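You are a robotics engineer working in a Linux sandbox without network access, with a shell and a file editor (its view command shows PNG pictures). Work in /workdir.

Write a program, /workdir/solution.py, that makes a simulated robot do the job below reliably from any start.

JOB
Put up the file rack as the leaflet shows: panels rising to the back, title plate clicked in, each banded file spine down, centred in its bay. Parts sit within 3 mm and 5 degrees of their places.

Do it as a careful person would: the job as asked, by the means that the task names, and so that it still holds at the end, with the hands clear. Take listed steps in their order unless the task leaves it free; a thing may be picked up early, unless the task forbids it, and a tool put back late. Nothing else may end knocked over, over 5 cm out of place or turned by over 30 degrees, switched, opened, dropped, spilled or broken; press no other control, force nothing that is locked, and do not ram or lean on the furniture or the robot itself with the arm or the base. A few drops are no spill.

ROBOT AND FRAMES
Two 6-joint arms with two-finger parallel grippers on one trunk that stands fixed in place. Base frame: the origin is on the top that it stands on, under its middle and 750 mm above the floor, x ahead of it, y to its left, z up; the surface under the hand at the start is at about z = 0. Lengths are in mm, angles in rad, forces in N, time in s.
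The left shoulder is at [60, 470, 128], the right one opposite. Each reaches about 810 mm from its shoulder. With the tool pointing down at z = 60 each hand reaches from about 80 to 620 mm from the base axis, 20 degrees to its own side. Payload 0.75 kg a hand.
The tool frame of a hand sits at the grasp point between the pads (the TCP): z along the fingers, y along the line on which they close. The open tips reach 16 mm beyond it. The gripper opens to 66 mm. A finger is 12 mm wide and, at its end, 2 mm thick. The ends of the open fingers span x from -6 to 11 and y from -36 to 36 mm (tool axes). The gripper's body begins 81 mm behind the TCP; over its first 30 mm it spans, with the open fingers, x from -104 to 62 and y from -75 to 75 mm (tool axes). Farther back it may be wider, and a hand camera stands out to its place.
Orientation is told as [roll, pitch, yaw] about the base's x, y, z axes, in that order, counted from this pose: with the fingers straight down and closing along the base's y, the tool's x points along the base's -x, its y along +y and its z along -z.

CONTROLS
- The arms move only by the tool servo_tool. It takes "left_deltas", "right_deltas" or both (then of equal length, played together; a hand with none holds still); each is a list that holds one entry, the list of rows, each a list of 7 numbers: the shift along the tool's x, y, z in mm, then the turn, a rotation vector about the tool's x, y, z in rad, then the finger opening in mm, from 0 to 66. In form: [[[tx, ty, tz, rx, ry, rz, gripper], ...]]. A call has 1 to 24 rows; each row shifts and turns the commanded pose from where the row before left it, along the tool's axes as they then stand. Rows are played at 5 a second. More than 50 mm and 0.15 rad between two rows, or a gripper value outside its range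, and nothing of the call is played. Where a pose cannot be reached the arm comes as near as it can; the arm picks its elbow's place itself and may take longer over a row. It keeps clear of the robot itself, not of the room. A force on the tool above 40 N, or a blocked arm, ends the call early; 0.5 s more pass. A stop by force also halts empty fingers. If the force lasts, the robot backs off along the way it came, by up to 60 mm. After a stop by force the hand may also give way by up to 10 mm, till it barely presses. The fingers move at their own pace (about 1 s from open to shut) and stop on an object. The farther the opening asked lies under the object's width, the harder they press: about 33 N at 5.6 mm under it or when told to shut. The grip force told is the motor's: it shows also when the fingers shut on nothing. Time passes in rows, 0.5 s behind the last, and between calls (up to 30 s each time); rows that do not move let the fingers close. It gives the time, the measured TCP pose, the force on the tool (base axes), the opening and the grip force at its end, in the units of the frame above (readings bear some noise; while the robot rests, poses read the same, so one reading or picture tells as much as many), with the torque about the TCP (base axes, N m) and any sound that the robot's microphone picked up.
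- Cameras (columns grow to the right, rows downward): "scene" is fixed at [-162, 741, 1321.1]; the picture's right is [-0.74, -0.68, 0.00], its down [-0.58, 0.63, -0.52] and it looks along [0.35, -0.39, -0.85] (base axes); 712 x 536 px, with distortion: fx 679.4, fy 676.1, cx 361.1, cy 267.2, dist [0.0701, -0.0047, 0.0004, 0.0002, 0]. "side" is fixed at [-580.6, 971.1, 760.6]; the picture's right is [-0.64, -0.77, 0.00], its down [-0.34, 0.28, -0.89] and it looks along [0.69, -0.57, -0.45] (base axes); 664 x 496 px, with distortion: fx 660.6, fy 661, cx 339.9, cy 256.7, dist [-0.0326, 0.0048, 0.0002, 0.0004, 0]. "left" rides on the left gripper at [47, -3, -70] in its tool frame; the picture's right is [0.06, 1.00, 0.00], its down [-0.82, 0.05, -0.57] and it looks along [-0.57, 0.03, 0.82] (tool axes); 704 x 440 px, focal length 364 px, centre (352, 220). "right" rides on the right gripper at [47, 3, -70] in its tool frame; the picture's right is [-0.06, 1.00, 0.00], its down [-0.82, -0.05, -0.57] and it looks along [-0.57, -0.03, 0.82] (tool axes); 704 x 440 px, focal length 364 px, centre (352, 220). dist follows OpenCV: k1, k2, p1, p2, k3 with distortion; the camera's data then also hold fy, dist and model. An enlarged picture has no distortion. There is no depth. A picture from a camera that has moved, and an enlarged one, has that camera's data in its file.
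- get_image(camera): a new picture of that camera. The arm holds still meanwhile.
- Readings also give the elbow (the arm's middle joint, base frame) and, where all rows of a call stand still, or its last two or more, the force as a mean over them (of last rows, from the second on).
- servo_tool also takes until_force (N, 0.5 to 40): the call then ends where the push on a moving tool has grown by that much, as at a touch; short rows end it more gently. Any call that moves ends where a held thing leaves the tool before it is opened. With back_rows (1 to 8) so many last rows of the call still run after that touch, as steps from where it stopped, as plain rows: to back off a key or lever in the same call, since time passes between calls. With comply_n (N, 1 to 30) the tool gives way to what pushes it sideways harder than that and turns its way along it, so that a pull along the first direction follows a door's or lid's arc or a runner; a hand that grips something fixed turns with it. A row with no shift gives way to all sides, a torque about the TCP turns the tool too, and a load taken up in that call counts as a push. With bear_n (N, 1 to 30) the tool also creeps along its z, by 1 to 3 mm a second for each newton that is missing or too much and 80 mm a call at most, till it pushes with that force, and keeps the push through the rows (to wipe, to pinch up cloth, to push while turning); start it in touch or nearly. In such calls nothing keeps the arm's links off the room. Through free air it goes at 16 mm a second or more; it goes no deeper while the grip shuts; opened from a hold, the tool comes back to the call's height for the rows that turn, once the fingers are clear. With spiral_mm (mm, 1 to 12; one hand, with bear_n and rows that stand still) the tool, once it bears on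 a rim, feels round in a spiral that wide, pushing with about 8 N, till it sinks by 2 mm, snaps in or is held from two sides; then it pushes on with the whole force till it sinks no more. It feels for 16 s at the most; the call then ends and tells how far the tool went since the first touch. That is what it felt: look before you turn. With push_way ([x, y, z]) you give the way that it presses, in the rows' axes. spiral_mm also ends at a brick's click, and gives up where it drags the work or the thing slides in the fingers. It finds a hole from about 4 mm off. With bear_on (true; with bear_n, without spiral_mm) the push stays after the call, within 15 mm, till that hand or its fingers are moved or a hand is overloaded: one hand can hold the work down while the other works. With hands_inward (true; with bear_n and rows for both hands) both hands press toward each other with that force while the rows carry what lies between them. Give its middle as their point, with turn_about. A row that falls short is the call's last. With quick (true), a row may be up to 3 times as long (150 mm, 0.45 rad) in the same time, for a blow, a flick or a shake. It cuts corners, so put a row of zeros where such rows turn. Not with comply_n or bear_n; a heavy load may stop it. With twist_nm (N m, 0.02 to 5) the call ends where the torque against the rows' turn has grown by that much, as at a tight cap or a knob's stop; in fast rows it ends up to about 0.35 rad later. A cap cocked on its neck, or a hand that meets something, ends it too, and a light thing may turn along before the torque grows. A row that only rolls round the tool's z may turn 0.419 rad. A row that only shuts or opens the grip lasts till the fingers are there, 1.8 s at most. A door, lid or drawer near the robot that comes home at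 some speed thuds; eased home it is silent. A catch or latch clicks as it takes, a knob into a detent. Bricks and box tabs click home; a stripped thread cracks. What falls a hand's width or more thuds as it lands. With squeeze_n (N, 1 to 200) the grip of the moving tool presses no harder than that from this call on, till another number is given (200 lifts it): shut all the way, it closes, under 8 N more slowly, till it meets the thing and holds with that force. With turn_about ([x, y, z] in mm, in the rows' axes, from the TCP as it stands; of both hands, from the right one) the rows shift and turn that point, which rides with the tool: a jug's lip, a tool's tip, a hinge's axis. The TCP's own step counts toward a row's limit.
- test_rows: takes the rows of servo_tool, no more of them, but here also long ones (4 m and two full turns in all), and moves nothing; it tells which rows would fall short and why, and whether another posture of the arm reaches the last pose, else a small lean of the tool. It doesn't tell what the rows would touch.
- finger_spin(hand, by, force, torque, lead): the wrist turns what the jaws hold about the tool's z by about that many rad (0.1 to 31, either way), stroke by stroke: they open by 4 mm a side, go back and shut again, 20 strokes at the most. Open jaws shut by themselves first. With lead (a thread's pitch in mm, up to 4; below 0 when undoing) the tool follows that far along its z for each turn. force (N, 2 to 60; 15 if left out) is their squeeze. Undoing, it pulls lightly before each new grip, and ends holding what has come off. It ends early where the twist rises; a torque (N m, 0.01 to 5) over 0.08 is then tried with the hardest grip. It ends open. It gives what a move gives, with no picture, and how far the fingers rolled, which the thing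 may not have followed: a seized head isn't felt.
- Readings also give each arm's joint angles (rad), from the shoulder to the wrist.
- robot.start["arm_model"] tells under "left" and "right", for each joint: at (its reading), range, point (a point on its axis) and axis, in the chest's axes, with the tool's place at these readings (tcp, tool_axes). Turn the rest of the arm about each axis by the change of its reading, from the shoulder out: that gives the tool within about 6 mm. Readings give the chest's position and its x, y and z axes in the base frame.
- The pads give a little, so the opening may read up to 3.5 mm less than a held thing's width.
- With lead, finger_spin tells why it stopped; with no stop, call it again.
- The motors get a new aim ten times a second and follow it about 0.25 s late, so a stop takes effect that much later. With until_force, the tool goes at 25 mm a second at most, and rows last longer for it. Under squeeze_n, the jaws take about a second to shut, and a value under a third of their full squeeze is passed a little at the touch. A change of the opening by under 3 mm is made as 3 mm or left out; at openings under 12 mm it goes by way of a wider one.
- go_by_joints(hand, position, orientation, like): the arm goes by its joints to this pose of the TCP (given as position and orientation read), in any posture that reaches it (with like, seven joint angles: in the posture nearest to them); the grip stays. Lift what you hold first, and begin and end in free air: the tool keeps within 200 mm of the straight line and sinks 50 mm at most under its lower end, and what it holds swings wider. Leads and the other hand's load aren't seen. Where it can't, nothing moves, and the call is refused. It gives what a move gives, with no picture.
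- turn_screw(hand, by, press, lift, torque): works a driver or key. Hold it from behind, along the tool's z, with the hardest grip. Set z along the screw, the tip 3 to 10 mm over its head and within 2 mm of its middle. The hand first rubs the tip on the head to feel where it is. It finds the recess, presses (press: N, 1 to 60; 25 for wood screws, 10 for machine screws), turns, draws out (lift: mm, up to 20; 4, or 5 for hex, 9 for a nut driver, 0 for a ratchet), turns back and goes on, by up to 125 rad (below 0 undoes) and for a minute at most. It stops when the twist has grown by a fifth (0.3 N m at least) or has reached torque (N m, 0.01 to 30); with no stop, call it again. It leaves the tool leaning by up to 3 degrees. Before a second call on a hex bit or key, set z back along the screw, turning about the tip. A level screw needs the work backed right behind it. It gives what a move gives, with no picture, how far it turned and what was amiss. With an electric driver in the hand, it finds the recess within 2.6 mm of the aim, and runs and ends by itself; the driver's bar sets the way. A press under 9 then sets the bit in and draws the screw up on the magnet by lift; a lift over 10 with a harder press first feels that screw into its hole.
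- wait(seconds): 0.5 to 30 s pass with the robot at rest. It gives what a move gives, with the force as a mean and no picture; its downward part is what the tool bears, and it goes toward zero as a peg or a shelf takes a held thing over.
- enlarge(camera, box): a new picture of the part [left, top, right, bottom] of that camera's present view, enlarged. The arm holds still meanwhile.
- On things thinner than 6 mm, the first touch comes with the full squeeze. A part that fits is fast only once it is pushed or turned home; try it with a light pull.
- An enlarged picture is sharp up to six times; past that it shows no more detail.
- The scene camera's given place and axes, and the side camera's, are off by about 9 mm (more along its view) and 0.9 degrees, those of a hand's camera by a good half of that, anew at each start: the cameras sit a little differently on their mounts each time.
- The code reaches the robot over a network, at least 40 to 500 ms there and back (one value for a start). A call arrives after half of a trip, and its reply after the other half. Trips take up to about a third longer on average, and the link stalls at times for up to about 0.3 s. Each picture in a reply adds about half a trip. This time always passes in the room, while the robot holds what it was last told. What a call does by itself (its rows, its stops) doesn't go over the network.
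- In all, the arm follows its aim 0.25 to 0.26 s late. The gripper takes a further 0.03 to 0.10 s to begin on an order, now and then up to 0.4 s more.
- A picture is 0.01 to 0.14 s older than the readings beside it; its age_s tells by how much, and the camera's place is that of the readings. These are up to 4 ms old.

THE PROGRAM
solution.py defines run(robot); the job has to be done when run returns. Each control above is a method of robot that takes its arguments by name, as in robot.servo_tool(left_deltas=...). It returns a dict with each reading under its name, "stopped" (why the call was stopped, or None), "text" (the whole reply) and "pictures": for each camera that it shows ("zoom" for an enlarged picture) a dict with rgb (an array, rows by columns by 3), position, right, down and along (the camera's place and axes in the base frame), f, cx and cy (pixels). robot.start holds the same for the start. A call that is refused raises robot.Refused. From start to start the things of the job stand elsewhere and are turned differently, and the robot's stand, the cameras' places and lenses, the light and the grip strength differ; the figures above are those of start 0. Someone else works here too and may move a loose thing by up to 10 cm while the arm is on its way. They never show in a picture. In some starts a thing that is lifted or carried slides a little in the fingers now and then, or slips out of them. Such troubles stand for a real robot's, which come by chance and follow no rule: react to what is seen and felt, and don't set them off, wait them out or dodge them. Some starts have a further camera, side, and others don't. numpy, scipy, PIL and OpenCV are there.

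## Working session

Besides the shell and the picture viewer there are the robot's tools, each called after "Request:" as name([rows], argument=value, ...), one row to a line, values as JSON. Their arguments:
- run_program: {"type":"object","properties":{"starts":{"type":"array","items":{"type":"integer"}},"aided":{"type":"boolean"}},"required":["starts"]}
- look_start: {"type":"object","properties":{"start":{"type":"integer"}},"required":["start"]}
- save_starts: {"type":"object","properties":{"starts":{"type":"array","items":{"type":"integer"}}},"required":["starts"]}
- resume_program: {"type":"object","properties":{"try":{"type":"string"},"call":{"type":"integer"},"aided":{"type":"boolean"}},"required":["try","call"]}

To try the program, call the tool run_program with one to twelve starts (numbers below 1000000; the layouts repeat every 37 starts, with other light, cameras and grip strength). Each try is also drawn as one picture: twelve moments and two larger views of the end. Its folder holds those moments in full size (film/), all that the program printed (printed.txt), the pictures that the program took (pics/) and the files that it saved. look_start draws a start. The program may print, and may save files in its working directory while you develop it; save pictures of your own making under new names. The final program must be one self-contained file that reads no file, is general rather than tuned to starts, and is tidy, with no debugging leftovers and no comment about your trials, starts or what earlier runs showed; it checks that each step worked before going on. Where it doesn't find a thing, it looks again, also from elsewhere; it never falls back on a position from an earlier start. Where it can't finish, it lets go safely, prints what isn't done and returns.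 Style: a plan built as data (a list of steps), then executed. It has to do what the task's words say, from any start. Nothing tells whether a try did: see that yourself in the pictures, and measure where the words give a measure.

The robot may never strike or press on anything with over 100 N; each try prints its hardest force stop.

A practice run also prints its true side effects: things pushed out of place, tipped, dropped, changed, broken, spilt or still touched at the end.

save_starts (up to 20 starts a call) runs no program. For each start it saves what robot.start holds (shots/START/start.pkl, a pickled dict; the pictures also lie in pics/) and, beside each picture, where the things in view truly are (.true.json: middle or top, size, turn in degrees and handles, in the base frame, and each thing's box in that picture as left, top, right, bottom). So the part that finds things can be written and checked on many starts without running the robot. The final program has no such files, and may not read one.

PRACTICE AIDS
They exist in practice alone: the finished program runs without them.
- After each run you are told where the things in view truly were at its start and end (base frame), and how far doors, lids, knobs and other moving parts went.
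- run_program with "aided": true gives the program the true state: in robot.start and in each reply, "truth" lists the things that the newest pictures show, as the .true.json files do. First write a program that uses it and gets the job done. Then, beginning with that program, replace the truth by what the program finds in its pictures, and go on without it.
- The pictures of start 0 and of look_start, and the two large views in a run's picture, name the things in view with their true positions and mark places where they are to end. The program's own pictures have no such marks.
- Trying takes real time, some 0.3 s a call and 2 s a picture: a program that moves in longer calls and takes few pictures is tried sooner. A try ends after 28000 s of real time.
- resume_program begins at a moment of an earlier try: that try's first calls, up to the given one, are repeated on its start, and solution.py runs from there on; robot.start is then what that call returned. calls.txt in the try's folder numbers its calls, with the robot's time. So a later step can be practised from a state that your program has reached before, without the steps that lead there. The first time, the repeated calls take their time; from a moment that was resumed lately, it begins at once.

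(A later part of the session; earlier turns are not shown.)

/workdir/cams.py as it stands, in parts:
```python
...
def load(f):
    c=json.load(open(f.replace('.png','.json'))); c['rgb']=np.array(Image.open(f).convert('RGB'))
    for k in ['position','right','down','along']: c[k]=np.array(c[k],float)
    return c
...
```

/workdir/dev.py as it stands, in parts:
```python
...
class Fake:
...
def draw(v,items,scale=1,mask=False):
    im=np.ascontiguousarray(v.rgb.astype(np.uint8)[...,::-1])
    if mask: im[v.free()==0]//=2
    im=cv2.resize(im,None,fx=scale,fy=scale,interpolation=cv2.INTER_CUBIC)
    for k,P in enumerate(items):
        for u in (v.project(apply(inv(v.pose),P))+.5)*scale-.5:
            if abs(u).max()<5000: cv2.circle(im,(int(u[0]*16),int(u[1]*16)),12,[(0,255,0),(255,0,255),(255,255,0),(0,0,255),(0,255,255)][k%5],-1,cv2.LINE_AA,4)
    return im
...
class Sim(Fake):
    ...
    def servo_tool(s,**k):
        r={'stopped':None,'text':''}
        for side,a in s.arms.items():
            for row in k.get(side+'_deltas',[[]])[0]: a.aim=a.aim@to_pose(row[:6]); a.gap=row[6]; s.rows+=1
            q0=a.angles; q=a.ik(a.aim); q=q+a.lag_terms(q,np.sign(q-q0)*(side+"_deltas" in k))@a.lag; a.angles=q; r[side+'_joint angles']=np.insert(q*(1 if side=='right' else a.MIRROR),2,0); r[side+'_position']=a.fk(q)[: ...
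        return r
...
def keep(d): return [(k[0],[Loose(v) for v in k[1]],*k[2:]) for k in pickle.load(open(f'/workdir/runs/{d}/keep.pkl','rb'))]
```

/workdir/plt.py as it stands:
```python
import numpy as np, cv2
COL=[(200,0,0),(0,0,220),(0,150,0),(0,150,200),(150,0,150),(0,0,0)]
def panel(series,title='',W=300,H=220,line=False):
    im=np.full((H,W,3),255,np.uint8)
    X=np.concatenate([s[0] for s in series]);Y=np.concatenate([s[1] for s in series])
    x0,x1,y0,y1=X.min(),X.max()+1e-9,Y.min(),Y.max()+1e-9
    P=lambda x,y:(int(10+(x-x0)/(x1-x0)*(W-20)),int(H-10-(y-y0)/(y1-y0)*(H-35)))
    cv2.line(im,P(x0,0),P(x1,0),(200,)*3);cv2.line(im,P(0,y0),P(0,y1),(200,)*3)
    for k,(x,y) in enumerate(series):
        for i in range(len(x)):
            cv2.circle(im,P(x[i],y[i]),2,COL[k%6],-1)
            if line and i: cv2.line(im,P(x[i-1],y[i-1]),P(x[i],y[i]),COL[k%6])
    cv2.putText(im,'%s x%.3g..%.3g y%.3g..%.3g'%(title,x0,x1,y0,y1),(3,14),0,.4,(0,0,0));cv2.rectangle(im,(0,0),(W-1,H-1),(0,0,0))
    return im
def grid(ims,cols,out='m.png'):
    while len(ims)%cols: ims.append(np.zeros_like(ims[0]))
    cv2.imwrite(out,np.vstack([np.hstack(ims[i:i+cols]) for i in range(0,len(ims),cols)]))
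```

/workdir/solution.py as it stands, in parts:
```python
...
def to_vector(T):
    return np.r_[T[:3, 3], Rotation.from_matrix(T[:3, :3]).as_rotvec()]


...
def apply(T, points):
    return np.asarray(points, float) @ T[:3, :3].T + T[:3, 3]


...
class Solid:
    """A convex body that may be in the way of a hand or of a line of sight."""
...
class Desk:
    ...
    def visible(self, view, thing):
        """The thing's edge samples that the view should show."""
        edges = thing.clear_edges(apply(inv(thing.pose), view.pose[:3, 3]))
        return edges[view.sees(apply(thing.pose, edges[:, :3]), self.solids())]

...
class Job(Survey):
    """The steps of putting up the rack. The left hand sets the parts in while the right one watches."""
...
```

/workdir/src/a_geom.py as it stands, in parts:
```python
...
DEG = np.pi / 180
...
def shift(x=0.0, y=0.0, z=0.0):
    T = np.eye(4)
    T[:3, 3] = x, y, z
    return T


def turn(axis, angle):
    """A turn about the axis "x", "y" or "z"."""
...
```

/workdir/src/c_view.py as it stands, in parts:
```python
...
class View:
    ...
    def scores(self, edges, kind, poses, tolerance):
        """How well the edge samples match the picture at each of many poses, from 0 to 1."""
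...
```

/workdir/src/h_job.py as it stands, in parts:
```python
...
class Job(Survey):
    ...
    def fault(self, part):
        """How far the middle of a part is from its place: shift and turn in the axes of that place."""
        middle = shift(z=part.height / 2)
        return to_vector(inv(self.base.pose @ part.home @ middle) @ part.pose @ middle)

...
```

```bash
cd /workdir; head -12 runs/017_start20/printed.txt; echo; head -42 runs/017_start14/printed.txt
```

```text
[0.99 1.   0.99 1.   0.97 0.99 1.   0.96 1.   0.99] [5.79 0.14]
make_room 23 27.3
    room 33.700059019052986 [-1.49  0.69 -0.21] [-0.07 -0.17 -0.01]
    room 33.1 [28.17 -1.93  1.34] [-0.09 -0.46  0.27]
  base base sh 1.00/1.00 err [  6.2   0.1 -14. ] 0
put_panel 41 88.7
  watch 170 mm sh 0.97/0.94 err [0.7 0.7 0.3] t2 fault [-6.75  1.66 30.29] [-0.16 -1.91 -0.19]
    enter [ 4.13 -0.21 21.68] [ 4.67  0.64 15.88] [ 4.67  0.64 15.88]
    in [0.71 1.92 0.77] [0.46 0.92 0.95] [ 0.53 -0.17 -0.21]
  watch 170 mm sh 0.87/0.95 err [ 3.7  3.6 -1.3] t3 fault [-2.73  0.71 -1.34] [ 1.68 -0.32 -0.35]
the 170 mm panel does not sit in its place
put_panel 67 141.8

[0.92 0.96 0.8  0.94 0.98 0.99 0.98 0.99 0.98] [-1.12 -1.11]
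make_room 23 26.9
    room 23.714205872675535 [-0.6   0.13 -4.54] [-0.19 -0.26  0.39]
    room 0.0 [21.3  -0.34 -0.4 ] [0.15 0.19 0.36]
  base base sh 1.00/1.00 err [ -0.4  -1.5 -14. ] 0
put_panel 36 76.2
  watch 170 mm sh 0.97/0.95 err [-0.2 -0.2  1.2] t1 fault [-1.61  3.81 28.17] [0.05 1.43 0.55]
    enter [ 4.01  0.11 22.48] [ 4.75 -0.75 12.78] [ 4.75 -0.75 12.78]
    in [2.73 0.35 0.81] [1.35 0.04 1.76] [ 0.2  -0.92 -0.01]
  watch 170 mm sh 0.84/0.94 err [ 2.8  1.5 -1.1] t3 fault [-1.17 -0.16 -1.05] [ 1.7  -0.23 -0.05]
put_panel 60 120.4
  watch 150 mm sh 0.97/0.95 err [-0.5 -0.3  1.6] t1 fault [ 2.52  1.53 30.64] [ 0.41 -1.26  0.28]
    enter [ 4.4   0.02 23.22] [ 4.1   0.18 14.52] [ 4.1   0.18 14.52]
    in [3.19 0.54 0.88] [2.35 0.4  1.55] [ 0.17 -0.64  0.08]
  watch 150 mm sh 0.82/0.92 err [-1.   0.5 -0.7] t3 fault [ 0.77  1.99 -0.66] [-0.62  0.11  0.15]
the 150 mm panel does not sit in its place
put_panel 88 166.9
  watch 130 mm sh 0.91/0.94 err [-0.2  0.5  0.5] t3 fault [ 5.58  2.82 33.48] [ 0.03 -3.43  0.49]
    enter [ 4.88  0.34 23.66] [ 4.78  0.14 15.31] [ 4.78  0.14 15.31]
    in [1.56 0.32 0.3 ] [1.06 0.32 0.76] [ 0.27 -0.44  0.3 ]
  watch 130 mm sh 0.79/0.97 err [-0.2  0.3  1.7] t0 fault [ 0.75 -0.21  1.74] [ 0.54 -0.15  0.14]
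put_panel 115 212.8
  watch 110 mm sh 0.91/0.94 err [-0.5  0.5  1.5] t3 fault [ 7.46  3.45 32.48] [ 0.3  -3.43  0.52]
    enter [ 4.95  0.98 22.85] [ 3.6  -0.06 15.36] [ 3.6  -0.06 15.36]
    in [0.2  0.25 0.65] [-0.21  0.06  1.09] [ 0.25 -0.42  0.05]
  watch 110 mm sh 0.74/0.97 err [ 0.3 -0.3  1.3] t0 fault [0.28 0.26 1.26] [ 0.51 -0.05  0.04]
put_panel 141 256.1
  watch 90 mm  sh 0.96/0.96 err [-1.1 -0.5  1.9] t3 fault [ 7.3   2.92 31.86] [ 0.66 -3.15  0.58]
    enter [ 3.47 -0.19 23.44] [ 4.37 -0.61 16.12] [ 4.37 -0.61 16.12]
    in [ 1.1  -0.56  0.56] [ 0.89 -0.41  0.84] [ 0.04 -0.27  0.17]
  watch 90 mm  sh 0.70/0.97 err [-0.7 -0.6  1.2] t0 fault [ 0.4  -0.68  1.19] [-0.22 -0.29 -0.2 ]
put_title 165 298.2
  watch title  sh 0.84/0.93 err [-3.9 -2.7 -0.1] t3 fault [ 6.89  0.63 28.86] [ 0.65 -1.75 -0.75]
    enter [ 4.36 -0.53 22.97] [ 3.77 -3.02 14.6 ] [ 3.77 -3.02 14.6 ]
   #184 ['heard: snap']
    in [ 1.48 -3.71  6.51] [ 1.3  -4.02  6.88] [-0.15 -0.6  -0.57] [-2.8  3.8 20.9]
    in [ 1.58 -3.75  6.29] [ 1.34 -4.1   6.77] [-0.18 -0.78 -0.66] [-5.3  7.7 24.1]
    in [ 2.89 -3.58  4.76] [ 2.46 -3.99  5.62] [ 0.08 -1.42 -0.63] [-6.8 12.9 25.5]
    in [ 4.12 -3.62  2.85] [ 3.47 -4.14  4.12] [ 0.23 -2.11 -0.74] [-7.4 11.2 27. ]
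    in [ 5.58 -3.53 -0.21] [ 4.82 -4.    1.27] [ 0.25 -2.45 -0.66] [-8.9 15.6 26.3]
  watch title  sh 0.78/0.95 err [-2.7 -0.8  2.7] t0 fault [ 0.94 -2.21 10.72] [-0.34 -1.52 -0.54]
the title plate does not sit in its place
```

View /workdir/runs/017_start14/film.png

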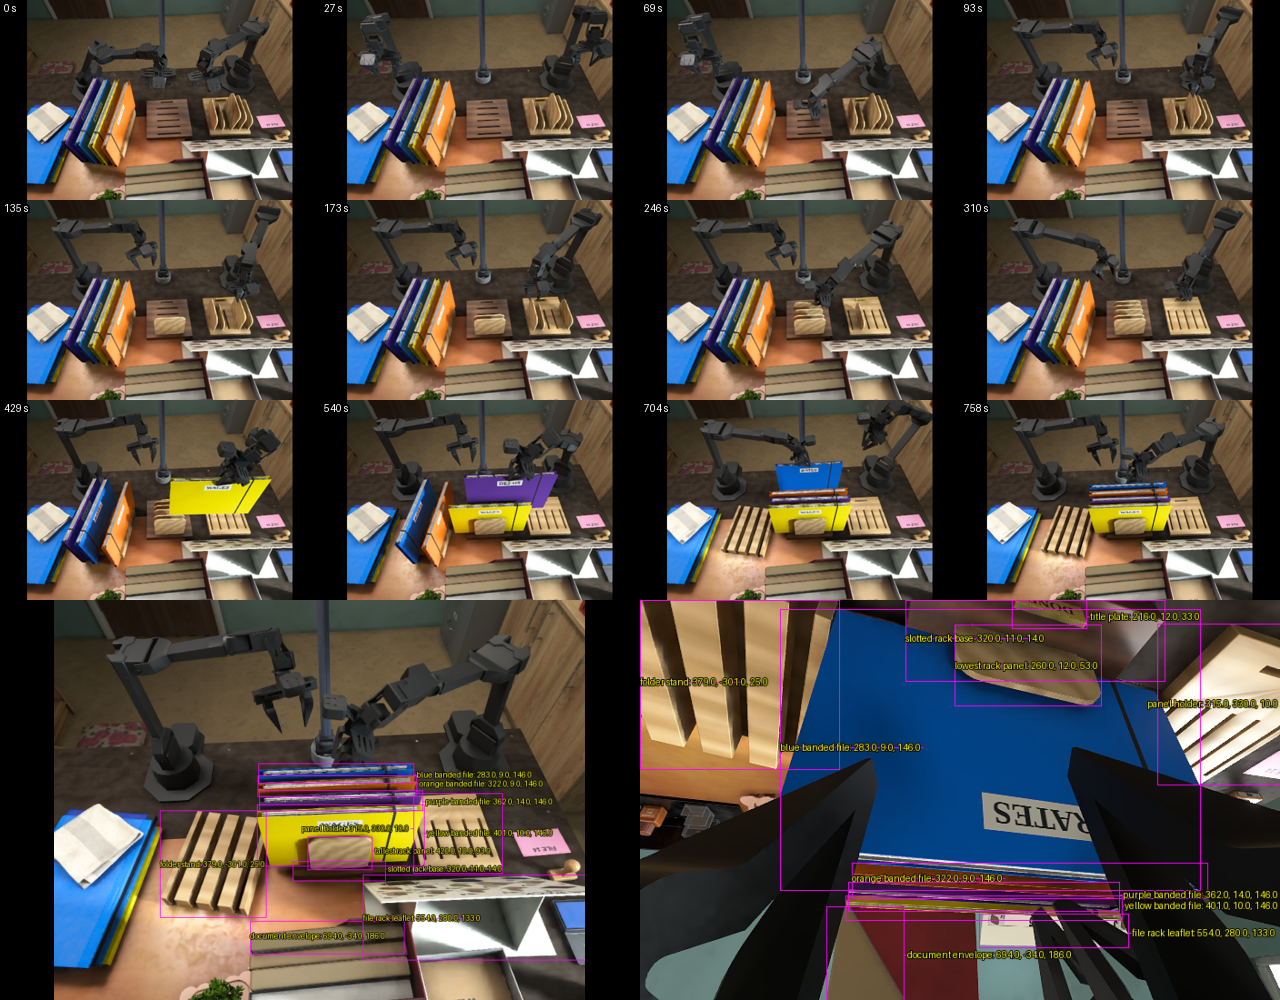

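```bash
cd /workdir && ls -l --time-style=full-iso solution.py runs/017_start14/*.* runs/017_start20/printed.txt | awk '{print $5,$7,$9}'; ls -l --time-style=full-iso runs/017_start14/pics | awk '{print $7,$9}' | sed -n '2p;$p'; cat >> dev.py <<'E'
class Kept(View):
    def __init__(s,d):
        s.__dict__.update(d); s.rgb=s.rgb.astype(np.float32); s.images={'free':np.unpackbits(d['mask'])[:s.size.prod()].reshape(s.size[::-1])}; s.maps={}
        s.others=[(T,Solid(P)) for T,P in d['others']]; s.angles=to_vector(s.cam); s.use='cam'
    pose=property(lambda s:getattr(s,s.use))
def kept(d,pick=lambda tag,name:True):
    for tag,V,name,poses in pickle.load(open(f'/workdir/runs/{d}/keep.pkl','rb')):
        if V and pick(tag,name):
            J=Job(Fake(0))
            for t in J.things: t.pose=poses.get(t.name)
            yield tag,J,[t for t in J.things if t.name==name][0],[Kept(v) for v in V]
def overlay(J,v,things,scale=1):
    v.use='shifted'; im=draw(v,[apply(t.pose,J.visible(v,t)[:,:3]) for t in things],scale); v.use='cam'; return im
E
cat > t2.py <<'E'
from dev import *
K=list(kept('017_start14')); ims=[]
for k in (2,11,12,17,18,24):
    tag,J,p,V=K[k]; print(k,p.name)
    for v in V: ims.append(cv2.resize(overlay(J,v,[p,J.base]),(640,400),interpolation=cv2.INTER_AREA))
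grid(ims[:9],3); grid(ims[9:],3,'m2.png')
E
python t2.py
```

```text
8792 00:00:00.000000000 runs/017_start14/calls.txt
134409 05:46:57.270932119 runs/017_start14/drives.pkl
1483055 00:00:00.000000000 runs/017_start14/film.png
70802253 05:46:57.266932119 runs/017_start14/keep.pkl
4810 05:46:57.230932117 runs/017_start14/printed.txt
59323 05:30:25.502980128 runs/017_start14/solution.py
2792 05:37:17.858904419 runs/017_start20/printed.txt
59323 05:29:54.546883226 solution.py
00:00:00.000000000 000_left.json
00:00:00.000000000 449_zoom.png
2 170 mm panel
11 title plate
12 title plate
17 purple file
18 purple file
24 blue file
```

View /workdir/m.png

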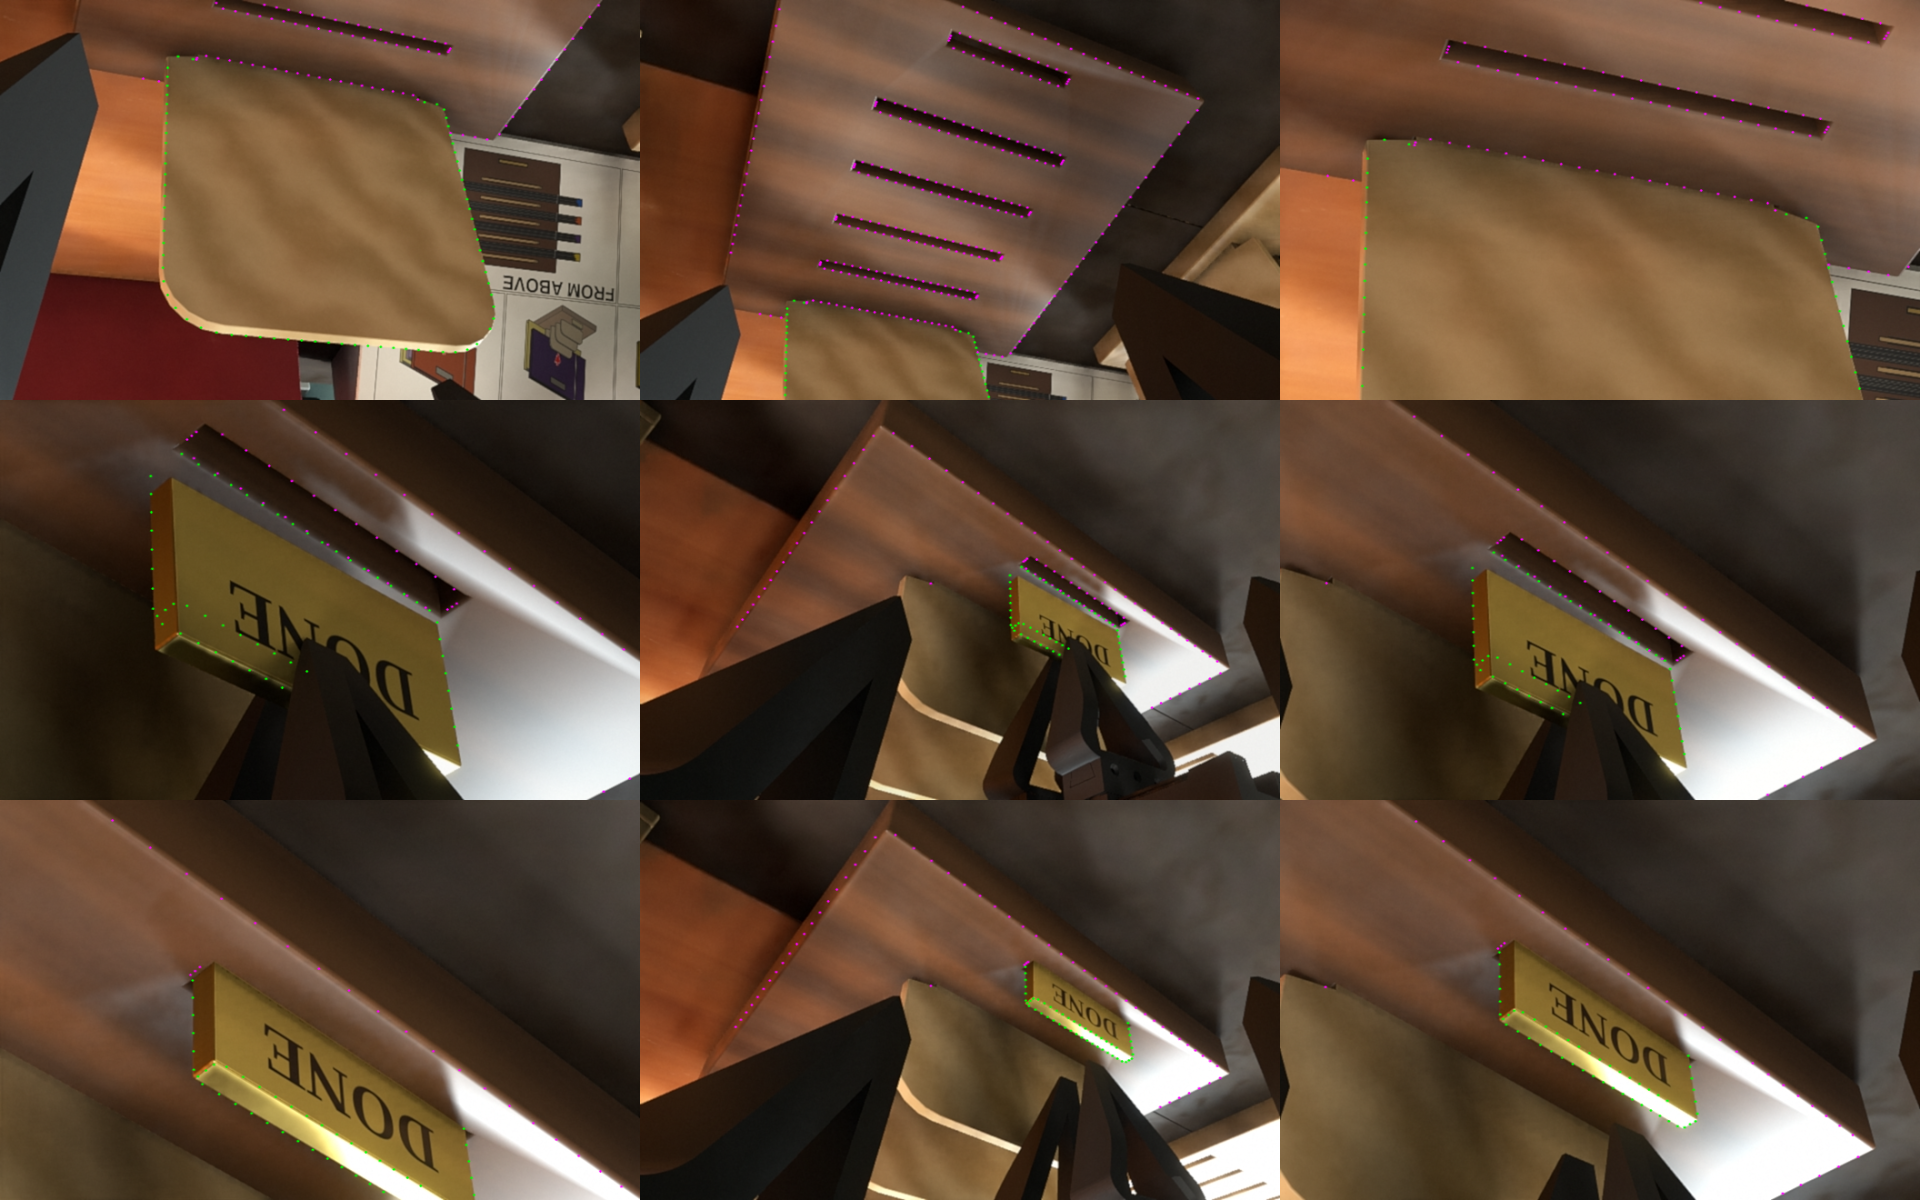

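View /workdir/m2.png

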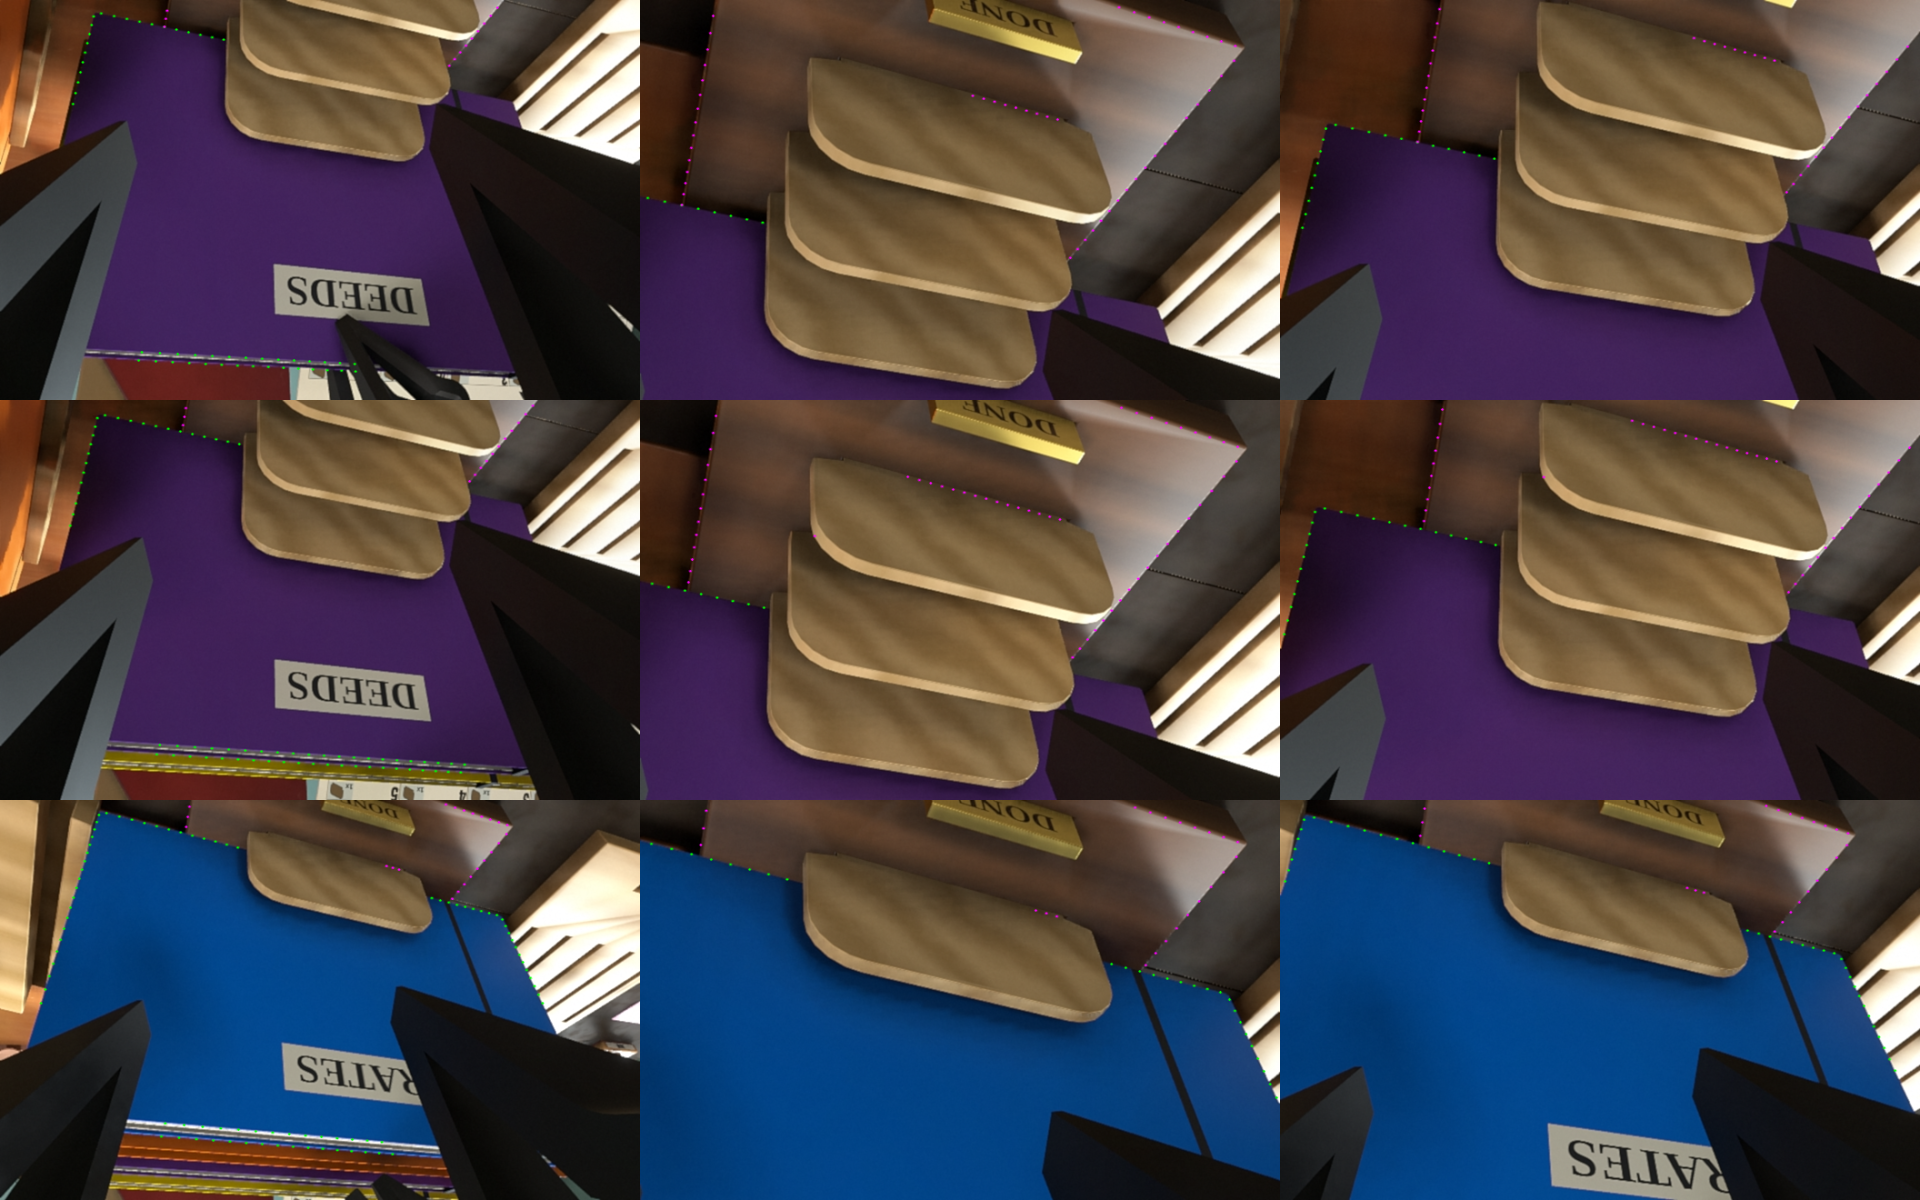

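```bash
cd /workdir && sed -n '66,80p' runs/017_start20/calls.txt | cut -c1-150; cat > solution.py <<'E'
def run(robot):
    for k in range(14):
        r=robot.get_image(camera='scene')
        print([(t['centre'],t['tilt']) for t in r['truth'] if t['name'].startswith('tallest')],end=' ')
        print(robot.wait(seconds=0.5 if k<8 else 10)['time'])
E
```

```text
66 142.3 s enlarge
67 142.6 s enlarge
68 144.3 s servo_tool
69 149.5 s servo_tool
70 151.4 s servo_tool
71 153.5 s servo_tool
72 155.2 s servo_tool
73 157.5 s servo_tool
74 160.2 s servo_tool
75 164.3 s servo_tool
76 167.8 s servo_tool
77 170.1 s servo_tool
78 170.3 s enlarge
79 170.6 s enlarge
80 170.9 s enlarge
```

Request:
resume_program(try="017_start20", call=63, aided=true)

```text
start 20: the program ran to its end; ended at 217 s after 28 calls; force stops 0; side effects: none; picture: runs/018_start20/film.png
truly, at the start (base frame, mm): slotted rack base middle [320.0, 210.0, 14.0], turned -90.0 degrees; lowest rack panel middle [345.0, 486.0, 50.0], turned -90.0 degrees; low rack panel middle [345.0, 618.0, 60.0], turned -90.0 degrees; medium rack panel middle [345.0, 442.0, 70.0], turned -90.0 degrees; tall rack panel middle [345.0, 574.0, 80.0], turned -90.0 degrees; tallest rack panel middle [345.0, 536.0, 90.0], turned -90.0 degrees; blue banded file middle [374.0, -99.0, 126.0], turned -85.0 degrees; orange banded file middle [365.0, 9.0, 126.0], turned -85.0 degrees; purple banded file middle [379.0, -153.0, 126.0], turned -85.0 degrees; yellow banded file middle [370.0, -45.0, 126.0], turned -85.0 degrees; title plate middle [220.0, 530.0, 25.0], turned -90.0 degrees; dusting cloth middle [333.0, -418.0, 83.0], its own corners [[461.0, -401.0, 75.0], [450.0, -387.0, 80.0], [452.0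, -384.0, 86.0], [452.0, -410.0, 91.0]], 27% lying open; black-spined folder cover middle [411.0, -442.0, 63.0], turned to -0.0 degrees (shut 0.0, open 182.0); sky-blue folder cover middle [433.0, -441.0, 71.0], turned to -0.0 degrees (shut 0.0, open 182.0); video adapter box flap middle [319.0, -672.0, 118.0], turned to 0.0 degrees (shut 0.0, open 165.0); sky-blue folder middle [439.0, -428.0, 68.0], turned -98.0 degrees
truly, at the end (base frame, mm): slotted rack base middle [318.0, 237.0, 14.0], turned -90.0 degrees; lowest rack panel middle [345.0, 486.0, 50.0], turned -90.0 degrees; low rack panel middle [345.0, 618.0, 60.0], turned -90.0 degrees; medium rack panel middle [345.0, 442.0, 70.0], turned -90.0 degrees; tall rack panel middle [345.0, 574.0, 80.0], turned -90.0 degrees; tallest rack panel middle [415.0, 236.0, 93.0], turned -180.0 degrees; blue banded file middle [374.0, -99.0, 126.0], turned -85.0 degrees; orange banded file middle [365.0, 9.0, 126.0], turned -85.0 degrees; purple banded file middle [379.0, -153.0, 126.0], turned -85.0 degrees; yellow banded file middle [370.0, -45.0, 126.0], turned -85.0 degrees; title plate middle [220.0, 530.0, 25.0], turned -90.0 degrees; file rack leaflet middle [554.0, 480.0, 133.0], turned -90.0 degrees; document envelope middle [694.0, 167.0, 186.0], turned -88.0 degrees; document envelope middle [718.0, 167.0, 181.0], turned -88.0 degrees; panel holder middle [315.0, 530.0, 10.0], turned -90.0 degrees; magazine file middle [734.0, 168.0, 193.0], turned -88.0 degrees
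truly, parts that move: black-spined folder cover turns from 0 (shut) to 182 (open) degrees: -0 at the start, -0 to -0 on the way, -0 at the end; sky-blue folder cover turns from 0 (shut) to 182 (open) degrees: -0 at the start, -0 to -0 on the way, -0 at the end; video adapter box flap turns from 0 (shut) to 165 (open) degrees: 0 at the start, 0 to 0 on the way, 0 at the end
[([415.0, 236.0, 93.0], 3)] 140.8
[([415.0, 236.0, 93.0], 3)] 142.3
[([415.0, 236.0, 93.0], 3)] 143.7
[([415.0, 236.0, 93.0], 3)] 145.2
[([415.0, 236.0, 93.0], 3)] 146.6
[([415.0, 236.0, 93.0], 3)] 148.1
[([415.0, 236.0, 93.0], 3)] 149.6
[([415.0, 236.0, 93.0], 3)] 151.1
[([415.0, 236.0, 93.0], 3)] 162.1
[([415.0, 236.0, 93.0], 3)] 173.0
[([415.0, 236.0, 93.0], 3)] 184.0
[([415.0, 236.0, 93.0], 3)] 195.0
[([415.0, 236.0, 93.0], 3)] 205.9
[([415.0, 236.0, 93.0], 3)] 216.9
```

```bash
cd /workdir && sed -n '55,65p' runs/017_start20/calls.txt | cut -c1-150; cat > solution.py <<'E'
def run(robot):
    def show(tag,r0=None):
        r=robot.get_image(camera='scene')
        print(tag,[(t['centre'],t['tilt']) for t in r['truth'] if t['name'].startswith('tallest')],r0 and [r0[k] for k in('left_position','left_orientation','left_finger_gap','left_gripper_force','left_force')])
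    show('held',robot.wait(seconds=.5))
    show('soft',robot.servo_tool(left_deltas=[[[0,0,0,0,0,0,0]]*4],squeeze_n=1.5))
    show('open',robot.servo_tool(left_deltas=[[[0,0,0,0,0,0,24]]*4]))
    show('wait',robot.wait(seconds=2))
E
```

```text
55 124.7 s servo_tool
56 126.0 s servo_tool
57 127.4 s servo_tool
58 128.7 s servo_tool
59 130.1 s servo_tool
60 131.8 s servo_tool
61 135.1 s servo_tool
62 137.2 s servo_tool
63 139.3 s servo_tool
64 141.8 s servo_tool
65 142.0 s enlarge
```

Request:
resume_program(try="017_start20", call=62, aided=true)

```text
start 20: the program ran to its end; ended at 146 s after 8 calls; force stops 0; side effects: none; picture: runs/019_start20/film.png
truly, at the start (base frame, mm): slotted rack base middle [320.0, 210.0, 14.0], turned -90.0 degrees; lowest rack panel middle [345.0, 486.0, 50.0], turned -90.0 degrees; low rack panel middle [345.0, 618.0, 60.0], turned -90.0 degrees; medium rack panel middle [345.0, 442.0, 70.0], turned -90.0 degrees; tall rack panel middle [345.0, 574.0, 80.0], turned -90.0 degrees; tallest rack panel middle [345.0, 536.0, 90.0], turned -90.0 degrees; blue banded file middle [374.0, -99.0, 126.0], turned -85.0 degrees; orange banded file middle [365.0, 9.0, 126.0], turned -85.0 degrees; purple banded file middle [379.0, -153.0, 126.0], turned -85.0 degrees; yellow banded file middle [370.0, -45.0, 126.0], turned -85.0 degrees; title plate middle [220.0, 530.0, 25.0], turned -90.0 degrees; dusting cloth middle [333.0, -418.0, 83.0], its own corners [[461.0, -401.0, 75.0], [450.0, -387.0, 80.0], [452.0, -384.0, 86.0], [452.0, -410.0, 91.0]], 27% lying open; black-spined folder cover middle [411.0, -442.0, 63.0], turned to -0.0 degrees (shut 0.0, open 182.0); sky-blue folder cover middle [433.0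, -441.0, 71.0], turned to -0.0 degrees (shut 0.0, open 182.0); video adapter box flap middle [319.0, -672.0, 118.0], turned to 0.0 degrees (shut 0.0, open 165.0); sky-blue folder middle [439.0, -428.0, 68.0], turned -98.0 degrees
truly, at the end (base frame, mm): slotted rack base middle [318.0, 237.0, 14.0], turned -90.0 degrees; lowest rack panel middle [345.0, 486.0, 50.0], turned -90.0 degrees; low rack panel middle [345.0, 618.0, 60.0], turned -90.0 degrees; medium rack panel middle [345.0, 442.0, 70.0], turned -90.0 degrees; tall rack panel middle [345.0, 574.0, 80.0], turned -90.0 degrees; tallest rack panel middle [421.0, 236.0, 93.0], turned -180.0 degrees; blue banded file middle [374.0, -99.0, 126.0], turned -85.0 degrees; orange banded file middle [365.0, 9.0, 126.0], turned -85.0 degrees; purple banded file middle [379.0, -153.0, 126.0], turned -85.0 degrees; yellow banded file middle [370.0, -45.0, 126.0], turned -85.0 degrees; title plate middle [220.0, 530.0, 25.0], turned -90.0 degrees; file rack leaflet middle [554.0, 480.0, 133.0], turned -90.0 degrees; document envelope middle [694.0, 167.0, 186.0], turned -88.0 degrees; document envelope middle [718.0, 167.0, 181.0], turned -88.0 degrees; panel holder middle [315.0, 530.0, 10.0], turned -90.0 degrees; magazine file middle [734.0, 168.0, 193.0], turned -88.0 degrees
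truly, parts that move: black-spined folder cover turns from 0 (shut) to 182 (open) degrees: -0 at the start, -0 to -0 on the way, -0 at the end; sky-blue folder cover turns from 0 (shut) to 182 (open) degrees: -0 at the start, -0 to -0 on the way, -0 at the end; video adapter box flap turns from 0 (shut) to 165 (open) degrees: 0 at the start, 0 to 0 on the way, 0 at the end
held [([418.0, 236.0, 93.0], 0)] [[418.0, 271.5, 167.2], [0.012, -0.185, -1.609], 5.2, 30.8, [2.0, -0.4, 10.6]]
soft [([418.0, 236.0, 93.0], 0)] [[417.6, 271.4, 166.7], [0.011, -0.183, -1.609], 5.9, 3.6, [0.0, 0.4, 5.6]]
open [([421.0, 236.0, 93.0], 2)] [[417.9, 271.2, 166.5], [0.011, -0.183, -1.609], 23.9, 0.1, [-1.4, 0.1, -0.9]]
wait [([421.0, 236.0, 93.0], 2)] [[418.0, 271.2, 166.7], [0.011, -0.183, -1.609], 23.9, 0.1, [-0.6, 0.4, -0.8]]
```

```bash
cd /workdir && cat > solution.py <<'E'
def run(robot):
    def st():
        r=robot.get_image(camera='scene')
        return [(t['centre'][0],t['tilt']) for t in r['truth'] if t['name'].startswith('tallest')][0]
    def g(o,n=4,**k): return robot.servo_tool(left_deltas=[[[0,0,0,0,0,0,o]]*n],**k)['left_finger_gap']
    for name,seq in (('9',(9,24)),('direct',(24,)),('8',(8,24)),('10',(10,24)),('12',(12,24)),('24-9',(24,9,24))):
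        for rep in range(2):
            o=[(g(x,8),st()) for x in seq]; print(name,o)
            g(0)
    robot.servo_tool(left_deltas=[[[0,1.5,0,0,0,0,0]]*2])
    for name,seq in (('9',(9,24)),('direct',(24,)),('8',(8,24))):
        o=[st()]+[(g(x,8),st()) for x in seq]; print('shifted',name,o)
        g(0)
E
```

```text
(no output)
```

Request:
resume_program(try="017_start20", call=62, aided=true)

```text
start 20: the program ran to its end; ended at 249 s after 77 calls; force stops 0; side effects: rack panel4 is still touched; picture: runs/020_start20/film.png
truly, at the start (base frame, mm): slotted rack base middle [320.0, 210.0, 14.0], turned -90.0 degrees; lowest rack panel middle [345.0, 486.0, 50.0], turned -90.0 degrees; low rack panel middle [345.0, 618.0, 60.0], turned -90.0 degrees; medium rack panel middle [345.0, 442.0, 70.0], turned -90.0 degrees; tall rack panel middle [345.0, 574.0, 80.0], turned -90.0 degrees; tallest rack panel middle [345.0, 536.0, 90.0], turned -90.0 degrees; blue banded file middle [374.0, -99.0, 126.0], turned -85.0 degrees; orange banded file middle [365.0, 9.0, 126.0], turned -85.0 degrees; purple banded file middle [379.0, -153.0, 126.0], turned -85.0 degrees; yellow banded file middle [370.0, -45.0, 126.0], turned -85.0 degrees; title plate middle [220.0, 530.0, 25.0], turned -90.0 degrees; dusting cloth middle [333.0, -418.0, 83.0], its own corners [[461.0, -401.0, 75.0], [450.0, -387.0, 80.0], [452.0, -384.0, 86.0], [452.0, -410.0, 91.0]], 27% lying open; black-spined folder cover middle [411.0, -442.0, 63.0], turned to -0.0 degrees (shut 0.0, open 182.0); sky-blue folder cover middle [433.0, -441.0, 71.0], turned to -0.0 degrees (shut 0.0, open 182.0); video adapter box flap middle [319.0, -672.0, 118.0], turned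 to 0.0 degrees (shut 0.0, open 165.0); sky-blue folder middle [439.0, -428.0, 68.0], turned -98.0 degrees
truly, at the end (base frame, mm): slotted rack base middle [318.0, 237.0, 14.0], turned -90.0 degrees; lowest rack panel middle [345.0, 486.0, 50.0], turned -90.0 degrees; low rack panel middle [345.0, 618.0, 60.0], turned -90.0 degrees; medium rack panel middle [345.0, 442.0, 70.0], turned -90.0 degrees; tall rack panel middle [345.0, 574.0, 80.0], turned -90.0 degrees; tallest rack panel middle [418.0, 236.0, 93.0], turned 180.0 degrees; blue banded file middle [374.0, -99.0, 126.0], turned -85.0 degrees; orange banded file middle [365.0, 9.0, 126.0], turned -85.0 degrees; purple banded file middle [379.0, -153.0, 126.0], turned -85.0 degrees; yellow banded file middle [370.0, -45.0, 126.0], turned -85.0 degrees; title plate middle [220.0, 530.0, 25.0], turned -90.0 degrees; file rack leaflet middle [554.0, 480.0, 133.0], turned -90.0 degrees; document envelope middle [694.0, 167.0, 186.0], turned -88.0 degrees; document envelope middle [718.0, 167.0, 181.0], turned -88.0 degrees; panel holder middle [315.0, 530.0, 10.0], turned -90.0 degrees; magazine file middle [734.0, 168.0, 193.0], turned -88.0 degrees
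truly, parts that move: black-spined folder cover turns from 0 (shut) to 182 (open) degrees: -0 at the start, -0 to -0 on the way, -0 at the end; sky-blue folder cover turns from 0 (shut) to 182 (open) degrees: -0 at the start, -0 to -0 on the way, -0 at the end; video adapter box flap turns from 0 (shut) to 165 (open) degrees: 0 at the start, 0 to 0 on the way, 0 at the end
9 [(8.5, (418.0, 0)), (24.4, (418.0, 0))]
9 [(8.5, (418.0, 0)), (24.4, (421.0, 3))]
direct [(24.2, (416.0, 2))]
direct [(24.2, (418.0, 0))]
8 [(8.5, (419.0, 0)), (24.4, (415.0, 3))]
8 [(8.5, (418.0, 0)), (24.4, (418.0, 0))]
10 [(10.1, (418.0, 0)), (24.2, (418.0, 0))]
10 [(10.1, (418.0, 0)), (24.2, (418.0, 0))]
12 [(12.2, (419.0, 0)), (24.2, (418.0, 0))]
12 [(12.2, (420.0, 1)), (24.2, (420.0, 2))]
24-9 [(24.2, (418.0, 0)), (8.5, (418.0, 0)), (24.4, (418.0, 0))]
24-9 [(24.2, (421.0, 3)), (8.5, (418.0, 0)), (24.4, (415.0, 3))]
shifted 9 [(419.0, 0), (8.5, (418.0, 0)), (24.4, (418.0, 0))]
shifted direct [(419.0, 0), (24.2, (415.0, 3))]
shifted 8 [(419.0, 0), (8.5, (419.0, 0)), (24.4, (418.0, 0))]
```

```bash
cd /workdir && cat > solution.py <<'E'
def run(robot):
    def st():
        r=robot.get_image(camera='scene')
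        return [(t['centre'],t['tilt']) for t in r['truth'] if t['name'].startswith('tallest')][0]
    def g(o,n=4,**k): return robot.servo_tool(left_deltas=[[[0,0,0,0,0,0,o]]*n],**k)['left_finger_gap']
    for k in range(5):
        r=robot.servo_tool(left_deltas=[[[.35,0,2,0,0,0,0]]*2]); print(r['left_position'],r['left_force'],st(),[l for l in r['text'].split('\n') if 'heard' in l or 'stopped' in l])
    r=robot.servo_tool(left_deltas=[[[-.7,0,-4,0,0,0,0]]*5]); print(r['left_position'],r['left_force'],st())
    for k in range(4): print(g(24),st()); g(0)
    r=robot.servo_tool(left_deltas=[[[-.7,0,-4,0,0,0,0]]*3]); print(r['left_position'],r['left_force'],st())
E
cat > t2.py <<'E'
from dev import *
for d in ('017_start20','017_start14'):
  for k,(tag,J,p,V) in enumerate(kept(d)):
    if k<2 or k>14: continue
    o=[]
    for q in J.panels:
        if abs(J.fault(q)[:3]).max()<8:
            best=[]
            for r in(-3,0,3):
                q.pose=J.base.pose@q.home@shift(z=12)@turn('x',r*DEG)@shift(z=-12)
                for v in V: v.use='shifted'
                S=[(v,e[e[:,2]>q.height-40]) for v in V[:2] if len(e:=J.visible(v,q))>8]; S=[s for s in S if len(s[1])>5]
                best.append(np.mean([v.scores(e,shades,q.pose[None],.7)[0] for v,e in S]) if S else 0)
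            o.append((int(np.argmax(best)-1),round(float(max(best)),1))); q.pose=J.base.pose@q.home
    print(d[-2:],k,p.name,o)
E
python t2.py
```

```text
20 2 170 mm panel [(1, 0.3)]
20 3 150 mm panel [(1, 0.5)]
20 4 150 mm panel [(-1, 0.0), (1, 0.2)]
20 5 130 mm panel [(-1, 0.0), (1, 0.2)]
20 6 130 mm panel [(-1, 0.0), (-1, 0.0), (0, 0.6)]
20 7 110 mm panel [(-1, 0.0), (-1, 0.0), (1, 0.4)]
20 8 110 mm panel [(-1, 0.0), (-1, 0.0), (0, 0.3), (0, 0.8)]
20 9 90 mm panel [(-1, 0.0), (-1, 0.0), (0, 0.4), (0, 0.8)]
20 10 90 mm panel [(-1, 0.0), (-1, 0.0), (0, 0.6), (-1, 0.8), (0, 0.9)]
20 11 title plate [(-1, 0.0), (-1, 0.0), (-1, 0.0), (-1, 0.0), (0, 0.9)]
14 2 170 mm panel [(1, 0.3)]
14 3 150 mm panel [(1, 0.2)]
14 4 150 mm panel [(1, 0.5), (-1, 0.8)]
14 5 130 mm panel [(-1, 0.0), (-1, 0.8)]
14 6 130 mm panel [(-1, 0.0), (-1, 0.6), (0, 0.5)]
14 7 110 mm panel [(-1, 0.0), (1, 0.2), (0, 0.4)]
14 8 110 mm panel [(-1, 0.0), (1, 0.1), (0, 0.5), (0, 0.6)]
14 9 90 mm panel [(-1, 0.0), (1, 0.1), (1, 0.2), (0, 0.5)]
14 10 90 mm panel [(-1, 0.0), (1, 0.1), (0, 0.3), (0, 0.7), (0, 0.9)]
14 11 title plate [(-1, 0.0), (-1, 0.0), (-1, 0.0), (-1, 0.0), (0, 0.6)]
14 12 title plate [(-1, 0.0), (-1, 0.0), (-1, 0.0), (-1, 0.0), (0, 0.8)]
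14 13 yellow file [(0, 0.3), (-1, 0.7), (0, 0.9), (0, 0.9), (0, 0.8)]
14 14 yellow file [(-1, 0.0), (0, 0.6), (0, 0.9), (0, 0.8), (0, 0.8)]
```

Request:
resume_program(try="017_start20", call=62, aided=true)

```text
start 20: the program ran to its end; ended at 164 s after 26 calls; force stops 0; side effects: rack panel4 is still touched; picture: runs/021_start20/film.png
truly, at the start (base frame, mm): slotted rack base middle [320.0, 210.0, 14.0], turned -90.0 degrees; lowest rack panel middle [345.0, 486.0, 50.0], turned -90.0 degrees; low rack panel middle [345.0, 618.0, 60.0], turned -90.0 degrees; medium rack panel middle [345.0, 442.0, 70.0], turned -90.0 degrees; tall rack panel middle [345.0, 574.0, 80.0], turned -90.0 degrees; tallest rack panel middle [345.0, 536.0, 90.0], turned -90.0 degrees; blue banded file middle [374.0, -99.0, 126.0], turned -85.0 degrees; orange banded file middle [365.0, 9.0, 126.0], turned -85.0 degrees; purple banded file middle [379.0, -153.0, 126.0], turned -85.0 degrees; yellow banded file middle [370.0, -45.0, 126.0], turned -85.0 degrees; title plate middle [220.0, 530.0, 25.0], turned -90.0 degrees; dusting cloth middle [333.0, -418.0, 83.0], its own corners [[461.0, -401.0, 75.0], [450.0, -387.0, 80.0], [452.0, -384.0, 86.0], [452.0, -410.0, 91.0]], 27% lying open; black-spined folder cover middle [411.0, -442.0, 63.0], turned to -0.0 degrees (shut 0.0, open 182.0); sky-blue folder cover middle [433.0, -441.0, 71.0], turned to -0.0 degrees (shut 0.0, open 182.0); video adapter box flap middle [319.0, -672.0, 118.0], turned to 0.0 degrees (shut 0.0, open 165.0); sky-blue folder middle [439.0, -428.0, 68.0], turned -98.0 degrees
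truly, at the end (base frame, mm): slotted rack base middle [318.0, 236.0, 14.0], turned -90.0 degrees; lowest rack panel middle [345.0, 486.0, 50.0], turned -90.0 degrees; low rack panel middle [345.0, 618.0, 60.0], turned -90.0 degrees; medium rack panel middle [345.0, 442.0, 70.0], turned -90.0 degrees; tall rack panel middle [345.0, 574.0, 80.0], turned -90.0 degrees; tallest rack panel middle [416.0, 237.0, 99.0], turned -180.0 degrees; blue banded file middle [374.0, -99.0, 126.0], turned -85.0 degrees; orange banded file middle [365.0, 9.0, 126.0], turned -85.0 degrees; purple banded file middle [379.0, -153.0, 126.0], turned -85.0 degrees; yellow banded file middle [370.0, -45.0, 126.0], turned -85.0 degrees; title plate middle [220.0, 530.0, 25.0], turned -90.0 degrees; file rack leaflet middle [554.0, 480.0, 133.0], turned -90.0 degrees; document envelope middle [694.0, 167.0, 186.0], turned -88.0 degrees; document envelope middle [718.0, 167.0, 181.0], turned -88.0 degrees; panel holder middle [315.0, 530.0, 10.0], turned -90.0 degrees; magazine file middle [734.0, 168.0, 193.0], turned -88.0 degrees
truly, parts that move: black-spined folder cover turns from 0 (shut) to 182 (open) degrees: -0 at the start, -0 to -0 on the way, -0 at the end; sky-blue folder cover turns from 0 (shut) to 182 (open) degrees: -0 at the start, -0 to -0 on the way, -0 at the end; video adapter box flap turns from 0 (shut) to 165 (open) degrees: 0 at the start, 0 to 0 on the way, 0 at the end
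[419.0, 271.2, 166.9] [4.7, 0.5, 17.9] ([419.0, 236.0, 93.0], 0) []
[419.3, 271.2, 166.8] [3.1, 1.1, 20.9] ([419.0, 236.0, 93.0], 1) []
[420.7, 271.3, 166.9] [2.7, 2.8, 26.1] ([419.0, 236.0, 93.0], 1) []
[421.6, 271.1, 166.7] [3.9, 3.1, 29.5] ([420.0, 236.0, 93.0], 2) []
[421.6, 270.8, 164.4] [4.0, 2.6, 29.7] ([420.0, 236.0, 93.0], 2) []
[416.2, 270.5, 164.4] [-6.6, 2.9, 0.8] ([417.0, 236.0, 93.0], 1)
24.2 ([415.0, 236.0, 93.0], 3)
24.2 ([418.0, 236.0, 93.0], 0)
24.2 ([415.0, 236.0, 93.0], 3)
24.2 ([415.0, 236.0, 93.0], 3)
[415.6, 271.0, 170.0] [-5.5, 2.5, -3.5] ([416.0, 237.0, 99.0], 1)
```

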